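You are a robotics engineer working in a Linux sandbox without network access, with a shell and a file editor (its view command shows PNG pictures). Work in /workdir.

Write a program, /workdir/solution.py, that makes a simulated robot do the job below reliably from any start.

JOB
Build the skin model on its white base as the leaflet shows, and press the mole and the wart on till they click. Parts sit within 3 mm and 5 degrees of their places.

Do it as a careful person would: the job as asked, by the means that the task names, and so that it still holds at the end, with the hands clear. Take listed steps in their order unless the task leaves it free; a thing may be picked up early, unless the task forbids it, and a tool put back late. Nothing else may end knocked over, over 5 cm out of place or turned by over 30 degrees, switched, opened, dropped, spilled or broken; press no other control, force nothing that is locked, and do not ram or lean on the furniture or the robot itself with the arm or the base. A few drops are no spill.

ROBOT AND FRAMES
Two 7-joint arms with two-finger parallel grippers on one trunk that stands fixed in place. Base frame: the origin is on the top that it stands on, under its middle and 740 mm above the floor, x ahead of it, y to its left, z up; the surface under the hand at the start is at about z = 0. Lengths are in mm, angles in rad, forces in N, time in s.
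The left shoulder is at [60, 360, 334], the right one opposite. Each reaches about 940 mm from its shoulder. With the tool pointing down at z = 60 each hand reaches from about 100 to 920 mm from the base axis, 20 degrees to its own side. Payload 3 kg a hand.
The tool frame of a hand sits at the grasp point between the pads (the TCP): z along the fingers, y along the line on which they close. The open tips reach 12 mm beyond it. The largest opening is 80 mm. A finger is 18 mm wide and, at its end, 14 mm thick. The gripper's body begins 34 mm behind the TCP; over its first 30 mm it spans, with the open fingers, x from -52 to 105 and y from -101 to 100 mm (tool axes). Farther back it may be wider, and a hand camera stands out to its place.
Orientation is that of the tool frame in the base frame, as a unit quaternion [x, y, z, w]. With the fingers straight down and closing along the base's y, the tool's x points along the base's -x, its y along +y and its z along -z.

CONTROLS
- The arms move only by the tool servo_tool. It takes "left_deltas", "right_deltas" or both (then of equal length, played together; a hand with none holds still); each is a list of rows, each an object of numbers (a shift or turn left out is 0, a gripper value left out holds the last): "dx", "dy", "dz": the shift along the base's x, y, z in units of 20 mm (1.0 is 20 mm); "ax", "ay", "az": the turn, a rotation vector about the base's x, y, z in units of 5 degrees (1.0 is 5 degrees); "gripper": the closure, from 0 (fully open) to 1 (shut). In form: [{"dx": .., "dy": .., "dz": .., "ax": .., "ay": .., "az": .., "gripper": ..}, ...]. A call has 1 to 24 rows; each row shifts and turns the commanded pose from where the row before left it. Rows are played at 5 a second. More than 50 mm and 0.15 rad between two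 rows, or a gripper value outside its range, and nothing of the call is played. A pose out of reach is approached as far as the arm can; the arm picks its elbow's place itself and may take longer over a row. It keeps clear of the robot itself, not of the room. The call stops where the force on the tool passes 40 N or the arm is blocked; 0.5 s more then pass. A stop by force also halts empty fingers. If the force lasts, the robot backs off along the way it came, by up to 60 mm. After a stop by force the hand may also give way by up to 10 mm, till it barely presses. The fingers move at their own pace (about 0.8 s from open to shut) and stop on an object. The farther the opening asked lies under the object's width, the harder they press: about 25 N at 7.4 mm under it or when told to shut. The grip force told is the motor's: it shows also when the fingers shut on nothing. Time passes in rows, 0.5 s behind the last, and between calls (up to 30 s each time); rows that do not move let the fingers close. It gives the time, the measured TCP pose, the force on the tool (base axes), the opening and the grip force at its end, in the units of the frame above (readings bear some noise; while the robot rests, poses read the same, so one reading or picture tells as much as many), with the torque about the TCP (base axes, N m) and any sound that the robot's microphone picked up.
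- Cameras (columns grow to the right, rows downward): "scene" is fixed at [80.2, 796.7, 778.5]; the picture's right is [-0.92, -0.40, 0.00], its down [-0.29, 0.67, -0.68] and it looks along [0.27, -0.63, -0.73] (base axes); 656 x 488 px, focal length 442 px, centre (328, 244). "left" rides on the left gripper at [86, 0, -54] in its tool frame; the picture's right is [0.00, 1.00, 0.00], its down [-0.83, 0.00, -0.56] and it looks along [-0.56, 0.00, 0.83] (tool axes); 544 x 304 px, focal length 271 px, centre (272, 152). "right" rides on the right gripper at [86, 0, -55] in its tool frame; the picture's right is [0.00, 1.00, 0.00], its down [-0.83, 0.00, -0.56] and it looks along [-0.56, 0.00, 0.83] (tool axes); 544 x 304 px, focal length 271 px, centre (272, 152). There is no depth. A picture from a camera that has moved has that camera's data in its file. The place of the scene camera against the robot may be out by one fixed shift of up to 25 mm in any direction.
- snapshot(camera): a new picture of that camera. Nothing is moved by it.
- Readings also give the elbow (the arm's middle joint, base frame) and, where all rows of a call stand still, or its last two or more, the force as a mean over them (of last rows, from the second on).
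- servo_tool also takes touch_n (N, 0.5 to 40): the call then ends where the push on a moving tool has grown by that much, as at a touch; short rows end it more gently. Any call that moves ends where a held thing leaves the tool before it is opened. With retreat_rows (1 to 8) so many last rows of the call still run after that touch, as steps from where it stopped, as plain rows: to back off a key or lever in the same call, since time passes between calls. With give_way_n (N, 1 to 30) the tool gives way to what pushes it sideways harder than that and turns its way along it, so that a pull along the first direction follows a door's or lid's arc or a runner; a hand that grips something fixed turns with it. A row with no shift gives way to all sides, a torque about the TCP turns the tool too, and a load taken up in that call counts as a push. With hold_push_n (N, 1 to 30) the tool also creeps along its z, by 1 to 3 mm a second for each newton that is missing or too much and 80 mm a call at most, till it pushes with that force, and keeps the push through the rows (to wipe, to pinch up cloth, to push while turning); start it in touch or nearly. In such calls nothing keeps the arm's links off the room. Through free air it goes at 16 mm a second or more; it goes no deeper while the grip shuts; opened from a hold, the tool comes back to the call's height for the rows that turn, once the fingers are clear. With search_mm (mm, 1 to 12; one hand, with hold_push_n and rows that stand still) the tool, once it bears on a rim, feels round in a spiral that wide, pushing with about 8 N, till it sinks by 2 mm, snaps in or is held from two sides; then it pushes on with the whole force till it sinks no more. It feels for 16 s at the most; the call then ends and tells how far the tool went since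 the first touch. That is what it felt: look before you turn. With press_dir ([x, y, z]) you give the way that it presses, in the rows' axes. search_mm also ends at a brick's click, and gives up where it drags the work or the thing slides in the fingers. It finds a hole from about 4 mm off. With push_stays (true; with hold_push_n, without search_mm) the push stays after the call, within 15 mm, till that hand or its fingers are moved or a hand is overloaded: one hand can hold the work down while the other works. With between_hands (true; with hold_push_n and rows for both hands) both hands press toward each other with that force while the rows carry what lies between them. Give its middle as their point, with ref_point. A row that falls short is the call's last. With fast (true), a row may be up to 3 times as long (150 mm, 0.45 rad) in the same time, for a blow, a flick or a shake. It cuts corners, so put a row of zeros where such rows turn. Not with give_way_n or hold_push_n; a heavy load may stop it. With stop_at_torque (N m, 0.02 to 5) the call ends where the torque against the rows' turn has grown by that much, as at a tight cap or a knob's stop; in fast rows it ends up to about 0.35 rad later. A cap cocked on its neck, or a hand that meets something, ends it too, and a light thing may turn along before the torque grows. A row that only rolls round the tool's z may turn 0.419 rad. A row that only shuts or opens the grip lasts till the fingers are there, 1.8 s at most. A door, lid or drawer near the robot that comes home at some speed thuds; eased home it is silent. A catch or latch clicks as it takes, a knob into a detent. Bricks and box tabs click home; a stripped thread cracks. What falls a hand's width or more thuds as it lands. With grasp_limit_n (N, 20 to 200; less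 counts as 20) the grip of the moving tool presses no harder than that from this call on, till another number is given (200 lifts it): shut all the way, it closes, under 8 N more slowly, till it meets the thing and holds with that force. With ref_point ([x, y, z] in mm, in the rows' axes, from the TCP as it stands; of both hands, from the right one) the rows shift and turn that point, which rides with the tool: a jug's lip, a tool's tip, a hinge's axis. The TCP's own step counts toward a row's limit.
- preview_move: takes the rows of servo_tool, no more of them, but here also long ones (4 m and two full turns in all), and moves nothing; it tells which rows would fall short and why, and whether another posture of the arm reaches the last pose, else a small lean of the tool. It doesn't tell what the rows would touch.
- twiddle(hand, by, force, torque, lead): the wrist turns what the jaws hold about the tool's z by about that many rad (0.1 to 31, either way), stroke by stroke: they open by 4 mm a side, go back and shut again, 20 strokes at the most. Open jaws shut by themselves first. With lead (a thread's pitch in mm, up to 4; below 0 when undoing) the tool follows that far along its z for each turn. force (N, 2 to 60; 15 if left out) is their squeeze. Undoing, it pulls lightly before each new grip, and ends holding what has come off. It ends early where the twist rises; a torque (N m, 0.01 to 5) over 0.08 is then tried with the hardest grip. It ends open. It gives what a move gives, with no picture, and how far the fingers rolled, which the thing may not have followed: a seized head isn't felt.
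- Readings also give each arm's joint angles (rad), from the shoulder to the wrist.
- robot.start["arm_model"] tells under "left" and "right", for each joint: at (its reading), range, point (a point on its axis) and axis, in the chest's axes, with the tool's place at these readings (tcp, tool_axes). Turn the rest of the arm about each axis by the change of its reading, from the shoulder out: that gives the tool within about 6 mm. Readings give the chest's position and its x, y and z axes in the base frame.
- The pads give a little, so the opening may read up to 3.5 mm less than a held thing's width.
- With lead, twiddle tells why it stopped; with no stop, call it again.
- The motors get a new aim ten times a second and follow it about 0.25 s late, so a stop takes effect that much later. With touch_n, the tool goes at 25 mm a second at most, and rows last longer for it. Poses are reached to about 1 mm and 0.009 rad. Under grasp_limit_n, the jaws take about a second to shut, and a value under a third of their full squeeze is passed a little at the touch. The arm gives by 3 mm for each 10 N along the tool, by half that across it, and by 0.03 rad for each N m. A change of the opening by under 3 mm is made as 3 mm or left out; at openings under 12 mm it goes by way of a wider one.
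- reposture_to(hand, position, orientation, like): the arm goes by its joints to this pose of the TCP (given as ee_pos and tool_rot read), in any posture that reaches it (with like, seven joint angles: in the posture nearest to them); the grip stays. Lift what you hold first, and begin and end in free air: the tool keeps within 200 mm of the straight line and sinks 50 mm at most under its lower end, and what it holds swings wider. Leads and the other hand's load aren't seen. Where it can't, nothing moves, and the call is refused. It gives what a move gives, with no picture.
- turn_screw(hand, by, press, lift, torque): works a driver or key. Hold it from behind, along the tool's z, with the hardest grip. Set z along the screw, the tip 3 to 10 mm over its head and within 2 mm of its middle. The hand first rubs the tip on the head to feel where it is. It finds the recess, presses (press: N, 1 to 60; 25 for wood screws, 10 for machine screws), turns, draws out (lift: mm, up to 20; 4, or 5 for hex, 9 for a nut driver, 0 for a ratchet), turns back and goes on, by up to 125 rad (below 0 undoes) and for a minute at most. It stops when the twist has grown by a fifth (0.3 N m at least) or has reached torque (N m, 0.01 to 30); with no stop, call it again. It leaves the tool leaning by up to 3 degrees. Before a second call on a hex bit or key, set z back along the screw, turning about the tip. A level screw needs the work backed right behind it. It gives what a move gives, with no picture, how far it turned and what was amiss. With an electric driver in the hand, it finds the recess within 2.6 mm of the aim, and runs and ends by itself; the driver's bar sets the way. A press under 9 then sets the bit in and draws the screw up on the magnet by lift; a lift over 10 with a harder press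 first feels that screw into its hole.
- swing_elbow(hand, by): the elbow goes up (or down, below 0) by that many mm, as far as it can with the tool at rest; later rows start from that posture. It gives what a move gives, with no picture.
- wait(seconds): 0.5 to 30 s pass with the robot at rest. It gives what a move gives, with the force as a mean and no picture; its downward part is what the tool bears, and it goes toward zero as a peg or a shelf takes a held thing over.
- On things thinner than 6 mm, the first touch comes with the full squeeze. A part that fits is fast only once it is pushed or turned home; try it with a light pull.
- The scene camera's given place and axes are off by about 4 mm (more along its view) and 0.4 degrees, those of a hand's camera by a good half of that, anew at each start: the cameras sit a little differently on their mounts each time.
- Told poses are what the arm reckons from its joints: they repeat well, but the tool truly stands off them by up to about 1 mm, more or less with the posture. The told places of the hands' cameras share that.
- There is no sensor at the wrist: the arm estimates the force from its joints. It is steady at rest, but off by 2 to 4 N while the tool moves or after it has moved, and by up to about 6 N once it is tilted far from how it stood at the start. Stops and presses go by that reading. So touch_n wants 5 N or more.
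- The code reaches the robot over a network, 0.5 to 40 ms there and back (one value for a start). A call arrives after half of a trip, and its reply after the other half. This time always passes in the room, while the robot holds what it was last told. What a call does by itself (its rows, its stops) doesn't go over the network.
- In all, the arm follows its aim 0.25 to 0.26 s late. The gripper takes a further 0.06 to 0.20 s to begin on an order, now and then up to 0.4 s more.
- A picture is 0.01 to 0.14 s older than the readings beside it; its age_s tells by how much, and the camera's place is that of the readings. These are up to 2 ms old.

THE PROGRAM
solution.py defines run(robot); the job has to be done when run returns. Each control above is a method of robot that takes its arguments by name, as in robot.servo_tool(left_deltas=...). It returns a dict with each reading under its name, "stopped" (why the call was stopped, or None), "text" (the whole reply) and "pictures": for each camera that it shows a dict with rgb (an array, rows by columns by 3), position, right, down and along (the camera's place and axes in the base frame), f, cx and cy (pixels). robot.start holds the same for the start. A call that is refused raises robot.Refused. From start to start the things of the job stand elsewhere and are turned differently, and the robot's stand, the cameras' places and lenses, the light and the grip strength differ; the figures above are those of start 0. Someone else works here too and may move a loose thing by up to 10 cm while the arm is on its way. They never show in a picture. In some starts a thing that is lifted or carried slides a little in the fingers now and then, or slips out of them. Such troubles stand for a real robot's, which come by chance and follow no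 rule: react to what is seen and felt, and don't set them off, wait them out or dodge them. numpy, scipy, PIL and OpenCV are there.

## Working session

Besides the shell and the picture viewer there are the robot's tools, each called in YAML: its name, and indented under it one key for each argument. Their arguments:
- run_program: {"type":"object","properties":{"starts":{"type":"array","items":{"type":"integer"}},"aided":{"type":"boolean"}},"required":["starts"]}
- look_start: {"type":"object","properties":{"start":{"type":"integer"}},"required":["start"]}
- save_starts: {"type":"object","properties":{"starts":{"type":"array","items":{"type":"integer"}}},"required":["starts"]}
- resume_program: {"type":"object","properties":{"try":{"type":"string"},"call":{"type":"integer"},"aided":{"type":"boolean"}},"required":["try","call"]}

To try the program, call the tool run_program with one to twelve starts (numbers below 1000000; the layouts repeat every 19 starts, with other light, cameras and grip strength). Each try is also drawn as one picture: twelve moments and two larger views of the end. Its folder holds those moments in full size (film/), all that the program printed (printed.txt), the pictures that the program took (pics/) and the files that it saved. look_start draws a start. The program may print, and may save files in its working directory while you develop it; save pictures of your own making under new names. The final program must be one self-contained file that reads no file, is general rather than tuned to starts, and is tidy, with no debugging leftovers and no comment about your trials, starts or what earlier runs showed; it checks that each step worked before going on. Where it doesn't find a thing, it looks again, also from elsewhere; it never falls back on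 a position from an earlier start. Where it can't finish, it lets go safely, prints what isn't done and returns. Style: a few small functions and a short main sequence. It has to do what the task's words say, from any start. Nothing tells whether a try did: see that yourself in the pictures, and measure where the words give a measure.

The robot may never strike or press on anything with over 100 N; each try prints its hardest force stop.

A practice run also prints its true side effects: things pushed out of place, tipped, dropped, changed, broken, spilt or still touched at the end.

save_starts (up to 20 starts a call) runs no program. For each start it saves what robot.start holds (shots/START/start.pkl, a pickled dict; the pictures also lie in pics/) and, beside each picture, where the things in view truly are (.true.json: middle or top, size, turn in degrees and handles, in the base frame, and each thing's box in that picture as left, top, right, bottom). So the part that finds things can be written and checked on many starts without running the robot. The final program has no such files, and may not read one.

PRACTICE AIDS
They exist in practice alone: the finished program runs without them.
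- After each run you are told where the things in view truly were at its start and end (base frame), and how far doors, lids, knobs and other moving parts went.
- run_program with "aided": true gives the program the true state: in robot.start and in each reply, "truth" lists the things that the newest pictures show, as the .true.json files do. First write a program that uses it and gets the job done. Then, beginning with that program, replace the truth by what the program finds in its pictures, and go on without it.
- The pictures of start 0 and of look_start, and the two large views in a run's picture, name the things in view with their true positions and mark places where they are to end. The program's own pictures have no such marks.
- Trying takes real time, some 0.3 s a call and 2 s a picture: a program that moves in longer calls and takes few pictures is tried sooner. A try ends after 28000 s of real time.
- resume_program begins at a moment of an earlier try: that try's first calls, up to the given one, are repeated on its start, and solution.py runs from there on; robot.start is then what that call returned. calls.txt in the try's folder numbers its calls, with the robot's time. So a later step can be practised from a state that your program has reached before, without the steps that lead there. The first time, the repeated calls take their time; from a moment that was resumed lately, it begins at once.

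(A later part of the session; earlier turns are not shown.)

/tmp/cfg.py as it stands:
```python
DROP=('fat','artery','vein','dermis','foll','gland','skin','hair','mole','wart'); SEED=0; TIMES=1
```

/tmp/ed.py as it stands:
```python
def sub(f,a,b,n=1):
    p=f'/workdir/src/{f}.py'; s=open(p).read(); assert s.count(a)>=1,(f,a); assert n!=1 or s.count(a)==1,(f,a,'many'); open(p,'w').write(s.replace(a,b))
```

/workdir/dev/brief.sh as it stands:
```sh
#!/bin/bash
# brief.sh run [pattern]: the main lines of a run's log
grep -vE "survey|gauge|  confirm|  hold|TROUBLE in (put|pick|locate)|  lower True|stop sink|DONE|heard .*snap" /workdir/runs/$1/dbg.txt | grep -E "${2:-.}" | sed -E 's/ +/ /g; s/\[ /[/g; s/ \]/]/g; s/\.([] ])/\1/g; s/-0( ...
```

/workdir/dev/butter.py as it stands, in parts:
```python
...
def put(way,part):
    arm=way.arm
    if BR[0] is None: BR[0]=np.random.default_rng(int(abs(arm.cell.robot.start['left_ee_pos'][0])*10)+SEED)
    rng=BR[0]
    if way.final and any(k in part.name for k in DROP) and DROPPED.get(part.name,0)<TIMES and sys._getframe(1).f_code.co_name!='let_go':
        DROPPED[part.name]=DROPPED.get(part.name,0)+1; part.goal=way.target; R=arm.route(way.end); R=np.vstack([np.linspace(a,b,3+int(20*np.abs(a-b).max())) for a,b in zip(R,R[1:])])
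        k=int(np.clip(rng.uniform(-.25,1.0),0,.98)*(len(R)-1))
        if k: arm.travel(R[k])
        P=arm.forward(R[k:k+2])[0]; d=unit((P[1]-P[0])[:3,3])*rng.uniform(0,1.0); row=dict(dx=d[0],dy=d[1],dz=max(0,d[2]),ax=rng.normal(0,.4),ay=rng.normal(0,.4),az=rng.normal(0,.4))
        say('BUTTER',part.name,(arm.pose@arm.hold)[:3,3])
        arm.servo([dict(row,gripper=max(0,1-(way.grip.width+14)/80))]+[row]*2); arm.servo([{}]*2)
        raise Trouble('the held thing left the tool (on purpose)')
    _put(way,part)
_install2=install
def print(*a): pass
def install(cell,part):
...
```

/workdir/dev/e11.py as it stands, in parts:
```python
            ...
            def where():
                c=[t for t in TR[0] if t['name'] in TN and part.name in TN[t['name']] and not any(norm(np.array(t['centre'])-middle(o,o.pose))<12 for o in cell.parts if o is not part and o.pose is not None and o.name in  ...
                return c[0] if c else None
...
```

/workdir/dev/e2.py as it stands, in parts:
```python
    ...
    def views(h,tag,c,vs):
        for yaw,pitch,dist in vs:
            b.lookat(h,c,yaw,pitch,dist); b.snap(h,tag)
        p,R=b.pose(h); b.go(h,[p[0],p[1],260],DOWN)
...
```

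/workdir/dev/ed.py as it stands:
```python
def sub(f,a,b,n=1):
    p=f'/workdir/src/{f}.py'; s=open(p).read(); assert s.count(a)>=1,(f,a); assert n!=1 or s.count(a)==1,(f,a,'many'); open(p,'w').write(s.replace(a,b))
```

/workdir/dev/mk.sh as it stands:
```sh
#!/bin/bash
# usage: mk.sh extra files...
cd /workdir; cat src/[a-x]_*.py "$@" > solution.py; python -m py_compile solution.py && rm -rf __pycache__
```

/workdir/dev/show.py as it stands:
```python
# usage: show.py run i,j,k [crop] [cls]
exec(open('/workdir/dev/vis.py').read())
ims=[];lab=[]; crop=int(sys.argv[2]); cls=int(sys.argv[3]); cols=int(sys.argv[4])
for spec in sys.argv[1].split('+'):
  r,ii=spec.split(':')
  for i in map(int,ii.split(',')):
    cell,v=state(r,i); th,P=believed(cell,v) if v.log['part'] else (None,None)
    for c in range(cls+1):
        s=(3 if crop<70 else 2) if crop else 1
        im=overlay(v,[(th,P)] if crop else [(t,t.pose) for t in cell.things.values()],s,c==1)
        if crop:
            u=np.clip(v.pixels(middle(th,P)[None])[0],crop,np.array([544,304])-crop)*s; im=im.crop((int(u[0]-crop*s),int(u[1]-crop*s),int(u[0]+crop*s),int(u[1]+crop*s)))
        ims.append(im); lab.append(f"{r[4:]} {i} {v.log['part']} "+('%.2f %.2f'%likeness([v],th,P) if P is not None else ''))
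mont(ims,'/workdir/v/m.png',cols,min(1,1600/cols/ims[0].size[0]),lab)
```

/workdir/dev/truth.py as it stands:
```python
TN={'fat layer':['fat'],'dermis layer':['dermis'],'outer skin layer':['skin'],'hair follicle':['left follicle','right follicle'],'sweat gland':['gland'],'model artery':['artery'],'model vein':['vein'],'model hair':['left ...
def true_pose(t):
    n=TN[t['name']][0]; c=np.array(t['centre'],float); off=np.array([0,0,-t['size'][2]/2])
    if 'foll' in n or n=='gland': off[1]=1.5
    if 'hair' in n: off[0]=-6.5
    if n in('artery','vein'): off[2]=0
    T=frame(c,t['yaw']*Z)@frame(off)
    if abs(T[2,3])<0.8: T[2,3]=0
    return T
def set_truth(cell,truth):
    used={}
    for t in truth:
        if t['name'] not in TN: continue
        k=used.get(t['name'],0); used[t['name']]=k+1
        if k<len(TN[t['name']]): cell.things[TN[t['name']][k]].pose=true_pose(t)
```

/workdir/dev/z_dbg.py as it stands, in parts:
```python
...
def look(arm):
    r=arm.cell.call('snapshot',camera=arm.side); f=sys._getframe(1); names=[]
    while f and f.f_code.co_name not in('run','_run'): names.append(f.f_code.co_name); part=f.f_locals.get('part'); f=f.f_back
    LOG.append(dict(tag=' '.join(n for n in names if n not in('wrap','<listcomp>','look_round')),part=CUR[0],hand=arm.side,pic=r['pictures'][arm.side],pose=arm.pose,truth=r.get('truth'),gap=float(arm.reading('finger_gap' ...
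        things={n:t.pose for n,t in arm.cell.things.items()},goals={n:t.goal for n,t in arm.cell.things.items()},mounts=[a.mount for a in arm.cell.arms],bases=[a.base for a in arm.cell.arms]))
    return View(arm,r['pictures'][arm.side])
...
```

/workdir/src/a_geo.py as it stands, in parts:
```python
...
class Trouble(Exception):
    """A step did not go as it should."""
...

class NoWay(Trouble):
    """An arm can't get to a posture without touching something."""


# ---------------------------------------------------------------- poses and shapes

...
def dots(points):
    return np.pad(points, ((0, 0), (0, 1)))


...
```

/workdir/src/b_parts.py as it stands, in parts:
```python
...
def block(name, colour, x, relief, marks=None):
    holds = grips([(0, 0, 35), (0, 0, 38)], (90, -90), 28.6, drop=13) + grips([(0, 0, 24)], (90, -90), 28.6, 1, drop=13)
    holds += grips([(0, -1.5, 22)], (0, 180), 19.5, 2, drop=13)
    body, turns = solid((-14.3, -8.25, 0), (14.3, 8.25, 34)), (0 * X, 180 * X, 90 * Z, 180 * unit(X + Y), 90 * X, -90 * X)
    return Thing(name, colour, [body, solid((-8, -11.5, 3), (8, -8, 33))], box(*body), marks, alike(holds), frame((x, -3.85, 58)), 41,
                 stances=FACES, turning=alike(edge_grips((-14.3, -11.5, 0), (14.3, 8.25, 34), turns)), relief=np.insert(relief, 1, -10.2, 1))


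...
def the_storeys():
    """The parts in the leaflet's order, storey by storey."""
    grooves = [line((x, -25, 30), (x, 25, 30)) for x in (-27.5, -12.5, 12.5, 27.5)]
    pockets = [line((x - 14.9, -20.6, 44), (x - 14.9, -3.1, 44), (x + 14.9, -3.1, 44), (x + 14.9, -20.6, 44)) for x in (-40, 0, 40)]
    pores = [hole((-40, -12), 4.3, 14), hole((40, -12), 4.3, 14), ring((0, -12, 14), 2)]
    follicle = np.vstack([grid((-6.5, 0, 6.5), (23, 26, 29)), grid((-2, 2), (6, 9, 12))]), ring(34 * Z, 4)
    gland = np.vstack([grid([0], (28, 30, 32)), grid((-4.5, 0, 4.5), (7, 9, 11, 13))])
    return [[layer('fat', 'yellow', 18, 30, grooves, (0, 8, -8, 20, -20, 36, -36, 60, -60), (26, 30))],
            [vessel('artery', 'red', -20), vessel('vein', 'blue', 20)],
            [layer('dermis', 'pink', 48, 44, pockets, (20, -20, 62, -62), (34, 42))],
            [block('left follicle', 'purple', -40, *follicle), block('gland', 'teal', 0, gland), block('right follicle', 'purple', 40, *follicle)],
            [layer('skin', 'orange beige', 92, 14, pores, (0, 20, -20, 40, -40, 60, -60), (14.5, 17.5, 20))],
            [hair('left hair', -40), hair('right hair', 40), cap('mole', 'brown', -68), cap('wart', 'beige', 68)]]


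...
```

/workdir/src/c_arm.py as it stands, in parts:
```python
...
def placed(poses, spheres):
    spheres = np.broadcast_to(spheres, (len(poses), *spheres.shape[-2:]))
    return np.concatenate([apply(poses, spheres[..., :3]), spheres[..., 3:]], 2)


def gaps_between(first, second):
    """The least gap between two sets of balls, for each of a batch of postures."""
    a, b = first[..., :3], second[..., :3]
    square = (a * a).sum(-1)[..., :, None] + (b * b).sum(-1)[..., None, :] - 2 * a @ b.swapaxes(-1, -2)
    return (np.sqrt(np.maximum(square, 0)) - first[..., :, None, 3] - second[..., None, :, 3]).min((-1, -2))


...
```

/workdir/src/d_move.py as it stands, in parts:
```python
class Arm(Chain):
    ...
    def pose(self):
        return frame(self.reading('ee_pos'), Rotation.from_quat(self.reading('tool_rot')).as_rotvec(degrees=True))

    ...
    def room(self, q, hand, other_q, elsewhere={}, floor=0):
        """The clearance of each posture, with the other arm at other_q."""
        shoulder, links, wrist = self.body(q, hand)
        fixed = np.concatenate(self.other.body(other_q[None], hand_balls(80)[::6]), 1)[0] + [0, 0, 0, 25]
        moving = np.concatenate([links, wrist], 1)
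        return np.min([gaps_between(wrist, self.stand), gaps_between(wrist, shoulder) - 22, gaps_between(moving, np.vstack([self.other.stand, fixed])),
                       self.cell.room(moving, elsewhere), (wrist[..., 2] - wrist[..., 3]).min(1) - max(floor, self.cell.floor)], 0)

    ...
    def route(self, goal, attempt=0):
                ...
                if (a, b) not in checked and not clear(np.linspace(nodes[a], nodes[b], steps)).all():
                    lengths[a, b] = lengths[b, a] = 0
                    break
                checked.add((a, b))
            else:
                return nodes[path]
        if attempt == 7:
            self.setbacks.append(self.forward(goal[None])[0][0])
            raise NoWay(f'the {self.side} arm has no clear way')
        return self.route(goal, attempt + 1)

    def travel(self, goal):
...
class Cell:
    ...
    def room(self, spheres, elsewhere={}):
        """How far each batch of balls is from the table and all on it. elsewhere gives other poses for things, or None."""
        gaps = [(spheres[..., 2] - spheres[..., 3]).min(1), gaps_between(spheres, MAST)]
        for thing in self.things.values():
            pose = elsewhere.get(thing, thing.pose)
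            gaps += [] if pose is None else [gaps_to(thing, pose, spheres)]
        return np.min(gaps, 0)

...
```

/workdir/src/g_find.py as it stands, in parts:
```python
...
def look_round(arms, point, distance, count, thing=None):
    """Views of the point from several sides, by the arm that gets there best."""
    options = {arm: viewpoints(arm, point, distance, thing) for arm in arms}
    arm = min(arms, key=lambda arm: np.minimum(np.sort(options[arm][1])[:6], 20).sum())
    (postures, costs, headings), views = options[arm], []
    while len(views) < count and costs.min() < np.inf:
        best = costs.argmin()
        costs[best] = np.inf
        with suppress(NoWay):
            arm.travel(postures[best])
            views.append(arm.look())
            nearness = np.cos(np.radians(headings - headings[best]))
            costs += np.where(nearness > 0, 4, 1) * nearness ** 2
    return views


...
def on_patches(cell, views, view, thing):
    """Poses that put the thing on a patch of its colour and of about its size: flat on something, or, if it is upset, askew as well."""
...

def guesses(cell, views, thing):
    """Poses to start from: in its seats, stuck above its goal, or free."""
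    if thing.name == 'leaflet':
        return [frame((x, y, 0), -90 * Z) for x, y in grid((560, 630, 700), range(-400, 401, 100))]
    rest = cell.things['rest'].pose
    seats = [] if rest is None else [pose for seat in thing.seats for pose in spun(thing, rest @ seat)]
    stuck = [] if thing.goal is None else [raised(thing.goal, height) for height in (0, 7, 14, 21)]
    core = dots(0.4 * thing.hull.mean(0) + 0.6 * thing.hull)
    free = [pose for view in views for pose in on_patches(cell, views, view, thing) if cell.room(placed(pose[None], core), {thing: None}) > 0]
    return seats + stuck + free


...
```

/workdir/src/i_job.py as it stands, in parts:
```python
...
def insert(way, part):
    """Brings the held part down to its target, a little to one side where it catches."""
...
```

```bash
cd /workdir; for s in 29 30 33 34 36 37 38 44; do echo "== $s"; dev/brief.sh 030_start$s "FAILED|TROUBLE|DRAG|stop|lower|refused|False|None|heard|end cpu" 130; grep -E "inspect (left|right) hair" runs/030_start$s/dbg.txt | tail -2 | sed -E 's/ +/ /g; s/.*inspect //' | cut -c1-140; grep -E "press" runs/030_start$s/dbg.txt | sed -E 's/ +/ /g; s/.*press//' | tr '\n' ';'; echo; done
```

```text
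== 29
#37 stop leave stopped in row 4 (right hand): the held thing left the tool; the commanded pose is now the measured one [(array([27
#93 TROUBLE in confirm the gland has moved
#95 inspect gland False 0.72 [406.3 -162.9 17] err [1.7 0.6 0 0.4] tilt 0/0
#177 end cpu 263
left hair True 0.82 [223.5 -13. 114.4] err [ 0.6 -0.2 -0.8 1.1] tilt 2/2 off goal [0.3 0.1 0.7] [1.8 0.6 2.1]
right hair True 0.82 [222.5 -93.2 114.5] err [ 0.4 -0.4 -0.6 -3. ] tilt 3/3 off goal [-0.9 0.5 1. ] [ 2.5 0.9 -1. ]
 True [4.9 2.6 4.7] grip 40.4; True [ 4.6 -3.7 -6. ] grip 39.7;
== 30
#55 TROUBLE in confirm the dermis has moved
#162 end cpu 217
left hair True 0.86 [272. 87.1 114.9] err [-1.1 -0.1 -0.2 -1.1] tilt 2/2 off goal [-0.5 1. 0.8] [ 1.9 0.6 -1.1]
right hair True 0.80 [271.8 7.2 115.1] err [-0.3 -0.1 0. -0.7] tilt 2/1 off goal [-0.1 -0.3 1.1] [ 1.2 -0.1 -2. ]
 True [2.7 1.3 3.9] grip 37.5; True [ 2.6 -1.8 0. ] grip 38.3;
== 33
#61 TROUBLE in confirm the dermis has moved
#63 inspect dermis False 0.75 [443.3 -341 22] err [-0.7 0 0 -0.1] tilt 0/0
#163 end cpu 202
left hair True 0.78 [272.3 -13. 114.7] err [ 0.4 -0.2 -0.4 0.2] tilt 3/3 off goal [0.4 1. 1. ] [ 2.6 -0.4 0.2]
right hair True 0.85 [272.1 -92.8 115.3] err [ 0.2 -0.1 0.2 2.4] tilt 2/1 off goal [0. 0.1 1.5] [ 1.3 -0.3 1.4]
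 True [ 0.8 -3.7 1.9] grip 28.5; True [-1. 0.9 -2.4] grip 27.7;
== 34
#44 TROUBLE in confirm the vein has moved
#121 inspect right hair False 0.75 [96.9 -423.7 3.2] err [-414.4 -290.9 -52.8 107.9] tilt 3/90
#128 inspect right hair False 0.77 [96.6 -424 3.2] up [0 1 0] err [-414.7 -291.1 -52.8 108] tilt 3/90
#135 inspect right hair False 0.81 [96.3 -424.3 3.2] up [0 1 0] err [-415 -291.4 -52.8 107.9] tilt 3/90
#180 end cpu 384
left hair True 0.73 [271.4 286.4 114.8] err [ 0.7 0.2 -0.4 5.4] tilt 4/4 off goal [1.3 1.2 0.8] [ 3.2 -1.7 3. ]
right hair True 0.86 [272. 206.5 115. ] err [-1.1 0.3 -0.2 -2.7] tilt 4/3 off goal [-1. 1.2 1.1] [ 3.1 1.2 -1.2]
 True [-0.6 -0.4 2. ] grip 37.6; True [-1. -5.3 8. ] grip 36.8;
== 36
#46 heard thud
#46 stop put stopped (right hand): the held thing left the tool; the commanded pose is now the measured one [(array([368.6, 62 , 1
#122 TROUBLE in confirm the skin has moved
#124 inspect skin False 0.87 [442.9 146.4 7] err [-0.1 -0.6 0 0.4] tilt 0/0
#184 end cpu 262
left hair True 0.81 [271.5 287.1 114.2] err [-0.4 -0.2 -1. -0.1] tilt 2/2 off goal [-0.6 1.2 0.3] [2. 0.3 0.6]
right hair True 0.87 [272.1 207.7 114. ] err [ 0.1 -0.6 -1. 0.3] tilt 1/1 off goal [-0. 0.4 0.1] [ 0.5 -0.2 0. ]
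 True [4. 3.3 0.4] grip 34.0; True [-4.8 -1. 5.9] grip 34.0;
== 37
#24 TROUBLE in confirm the fat has moved
#26 inspect fat False 0.86 [241.1 666.7 15] err [0.1 0.7 0 -0.3] tilt 0/0
#81 lower False 20.5 [1.2 0.1 1.4]
#82 lower False 20.1 [0.4 -2 0.1]
#83 lower False 20.6 [1.6 0.2 0.9]
#156 stop leave stopped in row 4 (right hand): the held thing left the tool; the commanded pose is now the measured one [(array([5
#176 stop put stopped (right hand): the held thing left the tool; the commanded pose is now the measured one [(array([341.8, -8.5,
#205 end cpu 273
left hair True 0.82 [273. 286.5 115.6] err [ 0.9 0.3 0.5 -0.5] tilt 3/3 off goal [0.1 0.5 1.4] [ 2.5 0.3 -0.6]
right hair True 0.89 [273. 206.6 115.5] err [-0.2 0.4 0.4 -1.6] tilt 2/2 off goal [-0.2 -0.3 1.3] [ 1.4 0.7 -2.7]
 True [ 2.4 -5. 1. ] grip 39.4; True [2.2 0.4 5.6] grip 38.9;
== 38
#164 end cpu 248
left hair True 0.84 [221.8 237. 114.4] err [-0.3 -0.3 -0.6 -2. ] tilt 1/2 off goal [-1. -0.5 0.4] [ 0.7 1.2 -1.4]
right hair True 0.83 [221.6 157.3 114.5] err [-0.6 0.1 -0.6 -0.4] tilt 2/1 off goal [-1. 0.2 0.5] [ 1.1 0.5 -2.8]
 True [ 4.6 -3.4 -1.3] grip 35.1; True [1.5 1.6 4.5] grip 35.1;
== 44
#163 end cpu 224
left hair True 0.86 [272.1 87.1 115.6] err [-0.7 -0.1 0.5 -0.7] tilt 2/2 off goal [-0.5 0.6 1.4] [1.7 0.4 2.5]
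right hair True 0.79 [270.9 6.8 115.3] err [-0.2 -0.4 0.2 -1.2] tilt 1/1 off goal [-1.9 -0.6 1. ] [ 0.6 1.3 -2. ]
 True [0.3 3.2 1.5] grip 28.5; True [ 4.6 -3.7 1.9] grip 29.0;
```

```bash
cd /workdir && export OMP_NUM_THREADS=1 && dev/brief.sh 030_start34 "vein|hair" 140 | head; grep -E "survey (rest|left hair|right hair|vein)" runs/030_start34/dbg.txt | cut -c1-120; grep -E "#(7[6-9]|8[0-5]) " runs/030_start37/dbg.txt | grep -v "stop sink" | sed -E 's/ +/ /g' | cut -c1-140; python dev/show.py 030_start34:118,119,120,121+030_start34:44,46 0 0 3
```

```text
#41 inspect vein True 0.84 [447.2 -47.3 21.1] err [1.2 -0.3 1.1 -0.1] tilt 9/2
#41 choose vein right 3.0 [0 0 10] tilt 2>0 
#44 TROUBLE in confirm the vein has moved
#46 inspect vein True 0.85 [453 -49.1 22.1] err [1 -1.1 2.1 0.1] tilt 9/4
#46 choose vein right 3.6 [-2.1 0 9.8] tilt -12>0 
#53 inspect vein True 0.77 [283.4 229.2 48.2] err [-0.6 0.2 0.2 1] tilt 45/12 off goal [-0.2 -1.1 0] [0 1.5 0.5]
#108 inspect left hair True 0.92 [481.1 -90.2 57.2] err [-0.7 0.1 0.1 0.7] tilt 2/2
#108 choose left hair right 2.6 [4 0 77] tilt -2>0 
#117 inspect left hair True 0.83 [270.9 286.5 115] err [-0.1 0.3 -0.2 0.9] tilt 4/4 off goal [-0.5 1.7 1] [3.6 0.1 -0.5]
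#121 inspect right hair False 0.75 [96.9 -423.7 3.2] err [-414.4 -290.9 -52.8 107.9] tilt 3/90
 105 #21 c65 survey vein [447.1 -46.9  20.8] err [1.1 0.1 0.8 0. ] tilt 9/0
 105 #21 c65 survey left hair [474.9 -87.4   8.2] err [ 1.1 -0.1  0.1 -0.9] tilt 2/1
 105 #21 c65 survey right hair [  64.5 -452.7    3.2] err [-408.9 -292.9  -52.8   94.9] tilt 2/90
 105 #21 c65 survey rest [459.2 -64.9   0. ] err [1.2 0.1 0.  0.2] tilt 0/0
 466 #76 c283 inspect left follicle True 0.85 [ 297.2 -241.1 17. ] err [-1.2 -0.7 0. -0.5] tilt 0/0
 466 #76 c283 choose left follicle right 7.3 [ 0. 0. 38.] tilt -11>-12 
 480 #77 c291 confirm err [-0.5 0.2 0. -0.6] tilt 0/0
 481 #78 c293 confirm err [ 0.6 0.3 0. -0.6] tilt 0/0
 486 #79 c297 confirm err [ 1.3 0.5 0. -0.4] tilt 0/0
 499 #81 c307 hold err [-1.1 -0.2 0. -0.9] tilt 2/0 gap 28.1 slid [ 0.5 -0. 1.4] [-0. 0.3 -0. ]
 505 #81 c311 lower False 20.5 [1.2 0.1 1.4]
 507 #82 c314 hold err [-0.8 -0.1 0. -0. ] tilt 2/0 gap 28.1 slid [ 0.6 -0.2 1.4] [-0. 0.3 -0. ]
 514 #82 c319 lower False 20.1 [ 0.4 -2. 0.1]
 516 #83 c322 hold err [-1.2 -0.4 0.3 -0. ] tilt 3/0 gap 28.1 slid [0.5 0.1 1.2] [-0. 0.2 -0. ]
 522 #83 c326 lower False 20.6 [1.6 0.2 0.9]
 524 #84 c329 hold err [-0.9 0.2 0.4 -0.7] tilt 3/0 gap 28.1 slid [ 0.5 -0. 1.3] [-0. 0.2 -0. ]
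 532 #84 c333 lower True 0.0 [ 1.8 -0.4 0.4]
```

View /workdir/v/m.png

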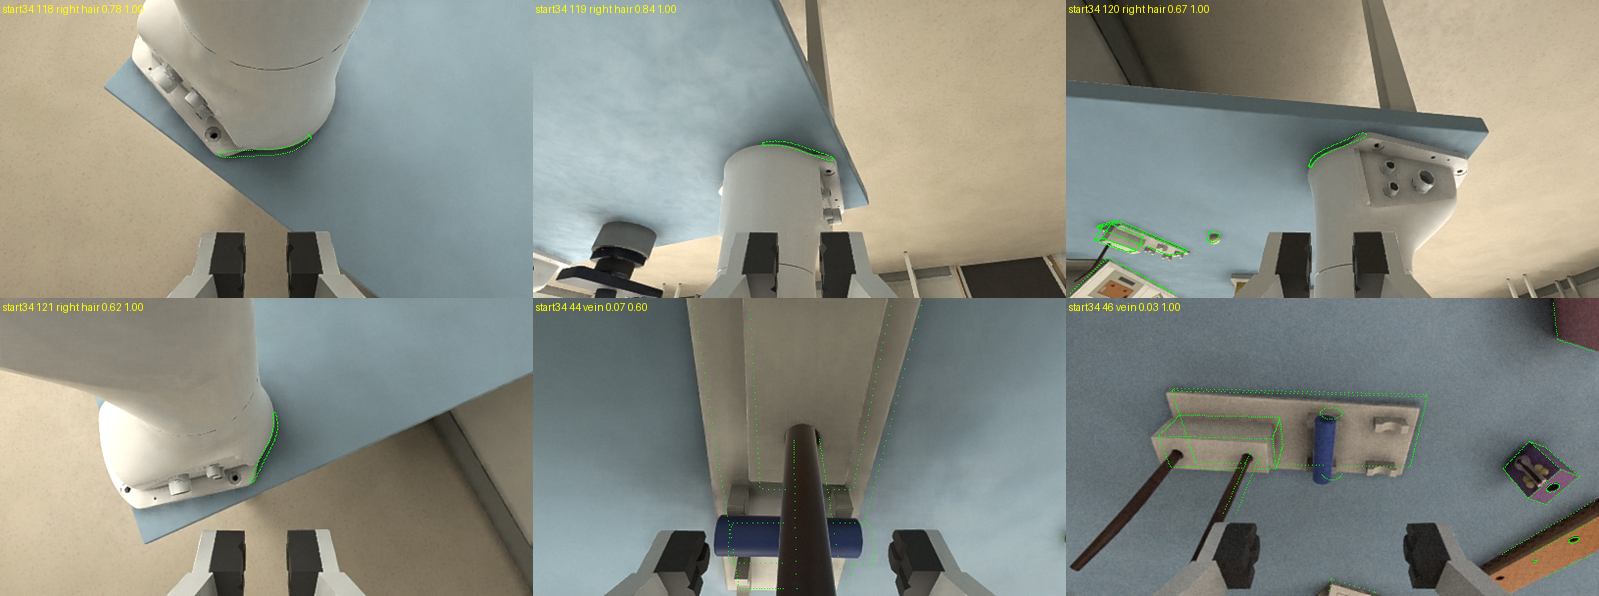

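```bash
cd /workdir && export OMP_NUM_THREADS=1 && cat > /tmp/p.py <<'E'
exec(open('/workdir/dev/ed.py').read())
sub('g_find','''    """Poses to start from: in its seats, stuck above its goal, or free."""''','''    """Poses to start from: in its seats, or else stuck above its goal or lying free."""''')
sub('g_find','''    stuck = [] if thing.goal''','''    if seats and not thing.upset:
        return seats
    stuck = [] if thing.goal''')
sub('g_find','''    core = dots(0.4 * thing.hull.mean(0) + 0.6 * thing.hull)
    free = [pose for view in views for pose in on_patches(cell, views, view, thing) if cell.room(placed(pose[None], core), {thing: None}) > 0]
    return seats + stuck + free
''','''    return seats + stuck + [pose for view in views for pose in on_patches(cell, views, view, thing) if has_room(cell, thing, pose)]
''')
sub('g_find','''def guesses(''','''def has_room(cell, thing, pose):
    """Whether the thing's core is clear of other things and of the arms' stands."""
    core = placed(pose[None], dots(0.4 * thing.hull.mean(0) + 0.6 * thing.hull))
    return cell.room(core, {thing: None}) > 0 and all(gaps_between(core, arm.stand) > -20 for arm in cell.arms)


def guesses(''')
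E
python /tmp/p.py; cat > /tmp/a.py <<'E'
import glob,pickle,numpy as np,sys
sys.path.insert(0,'/workdir/dev')
LAY=pickle.load(open('/workdir/dev/layouts.pkl','rb'))
rows=[]
for r in sorted(glob.glob('/workdir/runs/02[78]_*')+glob.glob('/workdir/runs/030_*')):
    fs=sorted(glob.glob(r+'/log*.pkl'))
    if not fs: continue
    last={}
    n=int(r.split('start')[-1])%19; b=np.array([t for t in LAY[n] if t['name']=='skin model base'][0]['centre'])
    for f in fs[-3:]:
        for l in pickle.load(open(f,'rb')):
            for t in l['truth'] or []:
                d=np.array(t['centre'])-b
                if abs(d[0])<30 and abs(d[1])<70 and t['centre'][2]<116: last[t['name'],np.sign(d[1]) if 'hair' in t['name'] else 0]=(d,t['tilt'],t['yaw'])
    try:
        for s in (1,-1): rows.append([-last['dermis layer',0][0][1],-(last['hair follicle',s][0][1]-40*s),-last['outer skin layer',0][0][1],last['hair follicle',s][0][0],last['outer skin layer',0][0][0],last['model hair',s][0][0],last['model hair',s][1],last['model hair',s][2]+90])
    except KeyError as e: print(r,e)
A=np.array(rows); np.set_printoptions(precision=2,suppress=True); print(len(A),'dermisX follX skinX follY skinY hairY tilt yaw'); print(A.mean(0),A.std(0)); print(np.sort(np.hypot(A[:,6],A[:,7])))
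print(np.linalg.lstsq(np.c_[A[:,1],A[:,2],np.ones(len(A))],A[:,6],rcond=None)[0])
E
python /tmp/a.py
```

```text
36 dermisX follX skinX follY skinY hairY tilt yaw
[ 0.   -0.22  0.06 -5.39  8.17 -3.83  2.17  0.06] [0.33 0.63 0.62 0.49 0.37 0.69 1.14 1.37]
[1.   1.   1.   1.41 1.41 1.41 1.41 1.41 1.41 2.   2.   2.   2.24 2.24
 2.24 2.24 2.24 2.24 2.24 2.24 2.24 2.83 3.   3.   3.   3.   3.16 3.16
 3.61 3.61 4.   4.   4.   4.47 4.47 5.83]
[-1.06  0.18  1.92]
```

```bash
cd /workdir && export OMP_NUM_THREADS=1 && cat > /tmp/p.py <<'E'
exec(open('/workdir/dev/ed.py').read())
sub('g_find','''    while len(views) < count and costs.min() < np.inf:
        best = costs.argmin()
        costs[best] = np.inf
        with suppress(NoWay):
            arm.travel(postures[best])
            views.append(arm.look())
            nearness = np.cos(np.radians(headings - headings[best]))
            costs += np.where(nearness > 0, 4, 1) * nearness ** 2
    return views
''','''    for _ in range(count + 4):
        best = costs.argmin()
        if len(views) == count or costs[best] == np.inf:
            break
        nearness, costs[best] = np.cos(np.radians(headings - headings[best])), np.inf
        costs += np.where(nearness > 0, 4, 1) * nearness ** 2
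        with suppress(Trouble):
            arm.travel(postures[best])
            views.append(arm.look())
    return views
''')
sub('a_geo','''class NoWay(Trouble):
    """An arm can't get to a posture without touching something."""


''','')
sub('d_move','raise NoWay(','raise Trouble(')
sub('b_parts',"block('left follicle', 'purple', -40, *follicle), block('gland', 'teal', 0, gland), block('right follicle', 'purple', 40, *follicle)]",
 "block('left follicle', 'purple', -39.7, *follicle), block('gland', 'teal', 0, gland), block('right follicle', 'purple', 40.3, *follicle)]")
sub('b_parts','''    """The parts in the leaflet's order, storey by storey."""''','''    """The parts in the leaflet's order, storey by storey. The follicles sit a little to the right, which keeps the hairs more upright."""''')
E
python /tmp/p.py; grep -n NoWay src/* dev/*.py; echo "DROP=('fat','artery','vein','dermis','foll','gland','skin','hair','mole','wart'); SEED=1; TIMES=1" > /tmp/cfg.py; sed -i "s/^def print(\*a): pass/def print(*a): say('SAYS',*[str(x)[:70] for x in a]) if 'purpose' not in str(a) else 0/" dev/butter.py; bash dev/mk.sh dev/truth.py dev/z_dbg.py /tmp/cfg.py dev/butter.py
```

```text
(no output)
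```

run_program:
  starts: [34,7,9,17,2]
  aided: true

```text
start 34: the program ran to its end; ended at 3975 s after 2128 calls; force stops 1, the hardest at 40 N; side effects: none; picture: runs/031_start34/film.png
truly, at the start (base frame, mm): fat layer middle [185.0, 641.0, 15.0], turned 49.0 degrees; dermis layer middle [231.0, 37.0, 22.0], turned -24.0 degrees; outer skin layer middle [444.0, 213.0, 7.0], turned 1.0 degrees; hair follicle middle [378.0, 90.0, 17.0], turned 14.0 degrees; hair follicle middle [482.0, 428.0, 17.0], turned -48.0 degrees; sweat gland middle [365.0, 434.0, 17.0], turned 154.0 degrees; model artery middle [421.0, -10.0, 20.0], turned -56.0 degrees; model vein middle [446.0, -47.0, 20.0], turned -56.0 degrees; model hair middle [481.0, -87.0, 56.0], turned 4.0 degrees; model hair middle [506.0, -124.0, 56.0], turned 4.0 degrees; model mole middle [344.0, 618.0, 8.0], turned -5.0 degrees; leaflet middle [683.0, 290.0, 133.0], turned -84.0 degrees; model parts rest middle [458.0, -65.0, 16.0], turned -56.0 degrees; skin model base middle [276.0, 250.0, 58.0], turned -90.0 degrees
truly, at the end (base frame, mm): fat layer middle [284.0, 251.0, 33.0], turned -90.0 degrees; dermis layer middle [284.0, 250.0, 70.0], turned -90.0 degrees; outer skin layer middle [284.0, 250.0, 99.0], turned -90.0 degrees; hair follicle middle [271.0, 211.0, 75.0], turned -90.0 degrees; hair follicle middle [270.0, 291.0, 75.0], turned -90.0 degrees; sweat gland middle [271.0, 250.0, 75.0], turned -90.0 degrees; model hair middle [272.0, 282.0, 114.0], turned -91.0 degrees; model hair middle [273.0, 203.0, 114.0], turned -89.0 degrees; model mole middle [294.0, 318.0, 115.0], turned -42.0 degrees; model wart middle [294.0, 182.0, 115.0], turned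 -64.0 degrees

start 7: the program ran to its end; ended at 4955 s after 2464 calls; force stops 1, the hardest at 40 N; side effects: none; picture: runs/031_start7/film.png
truly, at the start (base frame, mm): fat layer middle [364.0, 260.0, 15.0], turned -108.0 degrees; dermis layer middle [95.0, -554.0, 22.0], turned -125.0 degrees; outer skin layer middle [400.0, -73.0, 7.0], turned 88.0 degrees; hair follicle middle [418.0, -230.0, 17.0], turned -110.0 degrees; sweat gland middle [476.0, -117.0, 17.0], turned 118.0 degrees; model artery middle [335.0, -375.0, 20.0], turned -65.0 degrees; model vein middle [354.0, -415.0, 20.0], turned -65.0 degrees; model hair middle [382.0, -461.0, 56.0], turned -5.0 degrees; model hair middle [401.0, -501.0, 56.0], turned -5.0 degrees; model mole middle [499.0, 47.0, 8.0], turned 108.0 degrees; model wart middle [487.0, -238.0, 8.0], turned 69.0 degrees; leaflet middle [648.0, -55.0, 133.0], turned -85.0 degrees; model parts rest middle [363.0, -435.0, 16.0], turned -65.0 degrees; skin model base middle [276.0, -150.0, 58.0], turned -90.0 degrees
truly, at the end (base frame, mm): fat layer middle [284.0, -150.0, 33.0], turned -90.0 degrees; dermis layer middle [283.0, -149.0, 70.0], turned -90.0 degrees; outer skin layer middle [284.0, -149.0, 99.0], turned -90.0 degrees; hair follicle middle [-18.0, -188.0, 10.0], turned -169.0 degrees; model artery middle [282.0, -130.0, 48.0], turned -90.0 degrees; model vein middle [283.0, -170.0, 48.0], turned 90.0 degrees; model hair middle [273.0, -197.0, 106.0], turned -90.0 degrees; model hair middle [272.0, -117.0, 114.0], turned -89.0 degrees; model mole middle [294.0, -82.0, 115.0], turned -21.0 degrees; model wart middle [294.0, -218.0, 115.0], turned 59.0 degrees

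start 9: the program ran to its end; ended at 3451 s after 1915 calls; force stops 0; side effects: none; picture: runs/031_start9/film.png
truly, at the start (base frame, mm): fat layer middle [467.0, 120.0, 15.0], turned 93.0 degrees; dermis layer middle [195.0, -505.0, 22.0], turned 139.0 degrees; outer skin layer middle [135.0, -62.0, 7.0], turned 72.0 degrees; hair follicle middle [388.0, -342.0, 17.0], turned -88.0 degrees; hair follicle middle [531.0, -67.0, 17.0], turned 93.0 degrees; sweat gland middle [478.0, -253.0, 17.0], turned 108.0 degrees; model artery middle [323.0, -524.0, 20.0], turned -82.0 degrees; model vein middle [329.0, -569.0, 20.0], turned -82.0 degrees; model hair middle [342.0, -620.0, 56.0], turned -22.0 degrees; model hair middle [348.0, -664.0, 56.0], turned -22.0 degrees; model mole middle [486.0, -63.0, 8.0], turned -141.0 degrees; model wart middle [551.0, -554.0, 8.0], turned -14.0 degrees; model parts rest middle [331.0, -590.0, 16.0], turned -82.0 degrees; leaflet middle [692.0, -225.0, 133.0], turned -88.0 degrees; skin model base middle [276.0, -250.0, 58.0], turned -90.0 degrees
truly, at the end (base frame, mm): fat layer middle [284.0, -250.0, 33.0], turned -90.0 degrees; dermis layer middle [284.0, -249.0, 70.0], turned -90.0 degrees; outer skin layer middle [284.0, -250.0, 99.0], turned -90.0 degrees; hair follicle middle [271.0, -209.0, 75.0], turned -90.0 degrees; hair follicle middle [271.0, -290.0, 75.0], turned -90.0 degrees; sweat gland middle [271.0, -249.0, 75.0], turned -90.0 degrees; model artery middle [283.0, -230.0, 48.0], turned 90.0 degrees; model vein middle [283.0, -270.0, 48.0], turned 90.0 degrees; model hair middle [272.0, -297.0, 114.0], turned -91.0 degrees; model hair middle [273.0, -217.0, 114.0], turned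 -90.0 degrees; model mole middle [294.0, -182.0, 115.0], turned -94.0 degrees; model wart middle [294.0, -318.0, 115.0], turned -82.0 degrees

start 17: the program ran to its end; ended at 3312 s after 1863 calls; force stops 0; side effects: none; picture: runs/031_start17/film.png
truly, at the start (base frame, mm): fat layer middle [136.0, 681.0, 15.0], turned 49.0 degrees; dermis layer middle [262.0, 13.0, 22.0], turned -107.0 degrees; outer skin layer middle [343.0, 462.0, 7.0], turned -156.0 degrees; hair follicle middle [413.0, 185.0, 17.0], turned 140.0 degrees; hair follicle middle [469.0, 442.0, 17.0], turned -92.0 degrees; sweat gland middle [272.0, 607.0, 17.0], turned 72.0 degrees; model artery middle [387.0, -55.0, 20.0], turned -83.0 degrees; model vein middle [393.0, -99.0, 20.0], turned -83.0 degrees; model hair middle [405.0, -151.0, 56.0], turned -23.0 degrees; model hair middle [411.0, -195.0, 56.0], turned -23.0 degrees; model mole middle [572.0, 587.0, 8.0], turned -100.0 degrees; model wart middle [503.0, -66.0, 8.0], turned 68.0 degrees; skin model base middle [276.0, 250.0, 58.0], turned -90.0 degrees; leaflet middle [650.0, 246.0, 133.0], turned -87.0 degrees; model parts rest middle [395.0, -120.0, 16.0], turned -83.0 degrees
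truly, at the end (base frame, mm): fat layer middle [284.0, 251.0, 33.0], turned -90.0 degrees; dermis layer middle [284.0, 250.0, 70.0], turned -90.0 degrees; outer skin layer middle [284.0, 250.0, 99.0], turned -90.0 degrees; sweat gland middle [270.0, 250.0, 75.0], turned -90.0 degrees; model hair middle [272.0, 203.0, 114.0], turned -91.0 degrees; model hair middle [272.0, 283.0, 114.0], turned -91.0 degrees; model mole middle [294.0, 318.0, 115.0], turned -35.0 degrees; model wart middle [294.0, 182.0, 115.0], turned 115.0 degrees

start 2: the program ran to its end; ended at 2898 s after 1587 calls; force stops 1, the hardest at 40 N; side effects: w model wipes was pushed out of place; picture: runs/031_start2/film.png
truly, at the start (base frame, mm): fat layer middle [302.0, 316.0, 15.0], turned -116.0 degrees; dermis layer middle [367.0, -5.0, 22.0], turned 122.0 degrees; outer skin layer middle [407.0, 184.0, 7.0], turned -88.0 degrees; hair follicle middle [329.0, 188.0, 17.0], turned -28.0 degrees; hair follicle middle [328.0, 429.0, 17.0], turned 174.0 degrees; sweat gland middle [380.0, 501.0, 17.0], turned -176.0 degrees; model artery middle [471.0, -175.0, 20.0], turned -104.0 degrees; model vein middle [460.0, -219.0, 20.0], turned -104.0 degrees; model hair middle [454.0, -272.0, 56.0], turned -44.0 degrees; model hair middle [443.0, -315.0, 56.0], turned -44.0 degrees; model mole middle [279.0, 506.0, 8.0], turned 143.0 degrees; model wart middle [311.0, -199.0, 8.0], turned -122.0 degrees; leaflet middle [585.0, 111.0, 133.0], turned -94.0 degrees; model parts rest middle [455.0, -239.0, 16.0], turned -104.0 degrees; model wipes tub middle [699.0, -500.0, 70.0], turned -102.0 degrees
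truly, at the end (base frame, mm): fat layer middle [233.0, 101.0, 33.0], turned -90.0 degrees; dermis layer middle [234.0, 100.0, 70.0], turned -90.0 degrees; outer skin layer middle [234.0, 101.0, 99.0], turned -90.0 degrees; hair follicle middle [220.0, 141.0, 75.0], turned -90.0 degrees; hair follicle middle [221.0, 60.0, 75.0], turned -90.0 degrees; sweat gland middle [220.0, 100.0, 75.0], turned -90.0 degrees; model vein middle [217.0, 80.0, 48.0], turned -90.0 degrees; model hair middle [222.0, 53.0, 114.0], turned -90.0 degrees; model hair middle [222.0, 133.0, 114.0], turned -90.0 degrees; model mole middle [244.0, 168.0, 115.0], turned -65.0 degrees; model wart middle [244.0, 32.0, 115.0], turned -140.0 degrees
```

```bash
cd /workdir && ls runs | tail -20 && dev/brief.sh 031_start2 "BUTTER|FAILED|TROUBLE|DRAG|stop|SAYS|choose" 130
```

```text
028_start8
029_start1
029_start10
029_start12
029_start6
030_start29
030_start30
030_start31
030_start33
030_start34
030_start36
030_start37
030_start38
030_start40
030_start44
031_start17
031_start2
031_start34
031_start7
031_start9
#33 choose fat right 2.9 [8 0 26] tilt 0>0 
#37 BUTTER fat [298.6 301.4 103.1]
#44 choose fat right 3.5 [8 0 26] tilt 11>0 
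#53 choose artery right 3.8 [2.1 0 9.8] tilt 12>0 
#57 BUTTER artery [470.3 -187.6 99.4]
#64 choose artery right 4.5 [0 0 10] tilt 0>0 
#73 choose vein right 3.9 [-4.1 0 9.1] tilt 23>0 
#77 BUTTER vein [436.4 -129.1 154.9]
#84 choose vein right 3.3 [0 0 10] tilt 0>0 
#95 choose dermis right 3.8 [-20 0 34] tilt 0>0 
#99 BUTTER dermis [273.5 73.6 174.2]
#106 choose dermis right 3.8 [-20 0 34] tilt 0>0 
#115 choose left follicle right 2.6 [0 0 38] tilt 0>0 
#119 BUTTER left follicle [310.4 183.5 107.2]
#126 choose left follicle right 3.2 [0 0 38] tilt 0>0 
#135 choose gland left 5.5 [0 0 38] tilt 0>0 
#139 BUTTER gland [380.4 498.4 79.1]
#146 choose gland right 7.6 [0 -9.8 26] tilt -32>57 RELAY [350 0 0] up [0 0 1]
#155 choose gland right 3.5 [0 0 38] tilt 0>0 
#164 choose right follicle right 4.4 [0 0 38] tilt -11>-12 
#168 BUTTER right follicle [315.6 349.7 104.1]
#175 choose right follicle left 7.9 [0 6.5 26] tilt 57>-32 RELAY [350 300 0] up [0 0 1]
#178 stop grasp stopped in row 2 (left hand): the force on the tool passed its limit at 40 N (the readings are from after the [(ar
#184 choose right follicle right 2.8 [0 0 38] tilt 0>0 
#197 choose skin right 5.1 [-20 0 20] tilt 11>12 
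#201 BUTTER skin [314.7 161.7 143.8]
#208 choose skin None
#208 DRAG skin right [335.3 152.7 26] tilt 0 [77.8 -77.8 0]
#212 choose skin right 3.2 [0 0 20] tilt 0>0 
#223 choose left hair right 4.2 [4 0 77] tilt -1>0 
#227 BUTTER left hair [442.6 -188.7 156.9]
#234 choose left hair right 8.0 [-9 -10.7 66] tilt 45>-45 RELAY [222.2 139.8 65.2] up [0 0 1]
#237 SAYS Once more, as the fingers missed the left hair.
#241 choose left hair None
#241 DRAG left hair right [503.6 -234.7 23.5] tilt 0 [77.8 -77.8 0]
#252 choose left hair right 9.2 [0 11.9 38] tilt -11>78 RELAY [433.8 -316.5 8] up [0 0 1]
#265 choose left hair right 3.3 [4 0 77] tilt -2>0 
#278 choose right hair right 2.8 [4 0 77] tilt -2>0 
#282 BUTTER right hair [298.8 11 155.8]
#289 choose right hair right 9.2 [0 13.9 16] tilt 45>45 RELAY [383.1 -63.8 3.2] up [0 1 0]
#298 choose right hair right 8.5 [0 11.9 38] tilt -11>78 RELAY [442.4 -274.9 8] up [0 0 1]
#313 choose right hair right 3.0 [4 0 77] tilt -2>0 
#324 choose mole left 5.8 [0 0 20] tilt 35>35 
#328 BUTTER mole [350.3 340.6 119.7]
#335 choose mole right 8.2 [-7 0 18] tilt -32>57 RELAY [350 50 0] up [0 0 1]
#344 choose mole right 2.9 [0 0 20] tilt 0>0 
#351 choose wart left 3.2 [0 0 20] tilt 0>0 
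#355 BUTTER wart [311.9 -198.7 80]
#362 choose wart left 3.6 [0 0 20] tilt 0>0 
```

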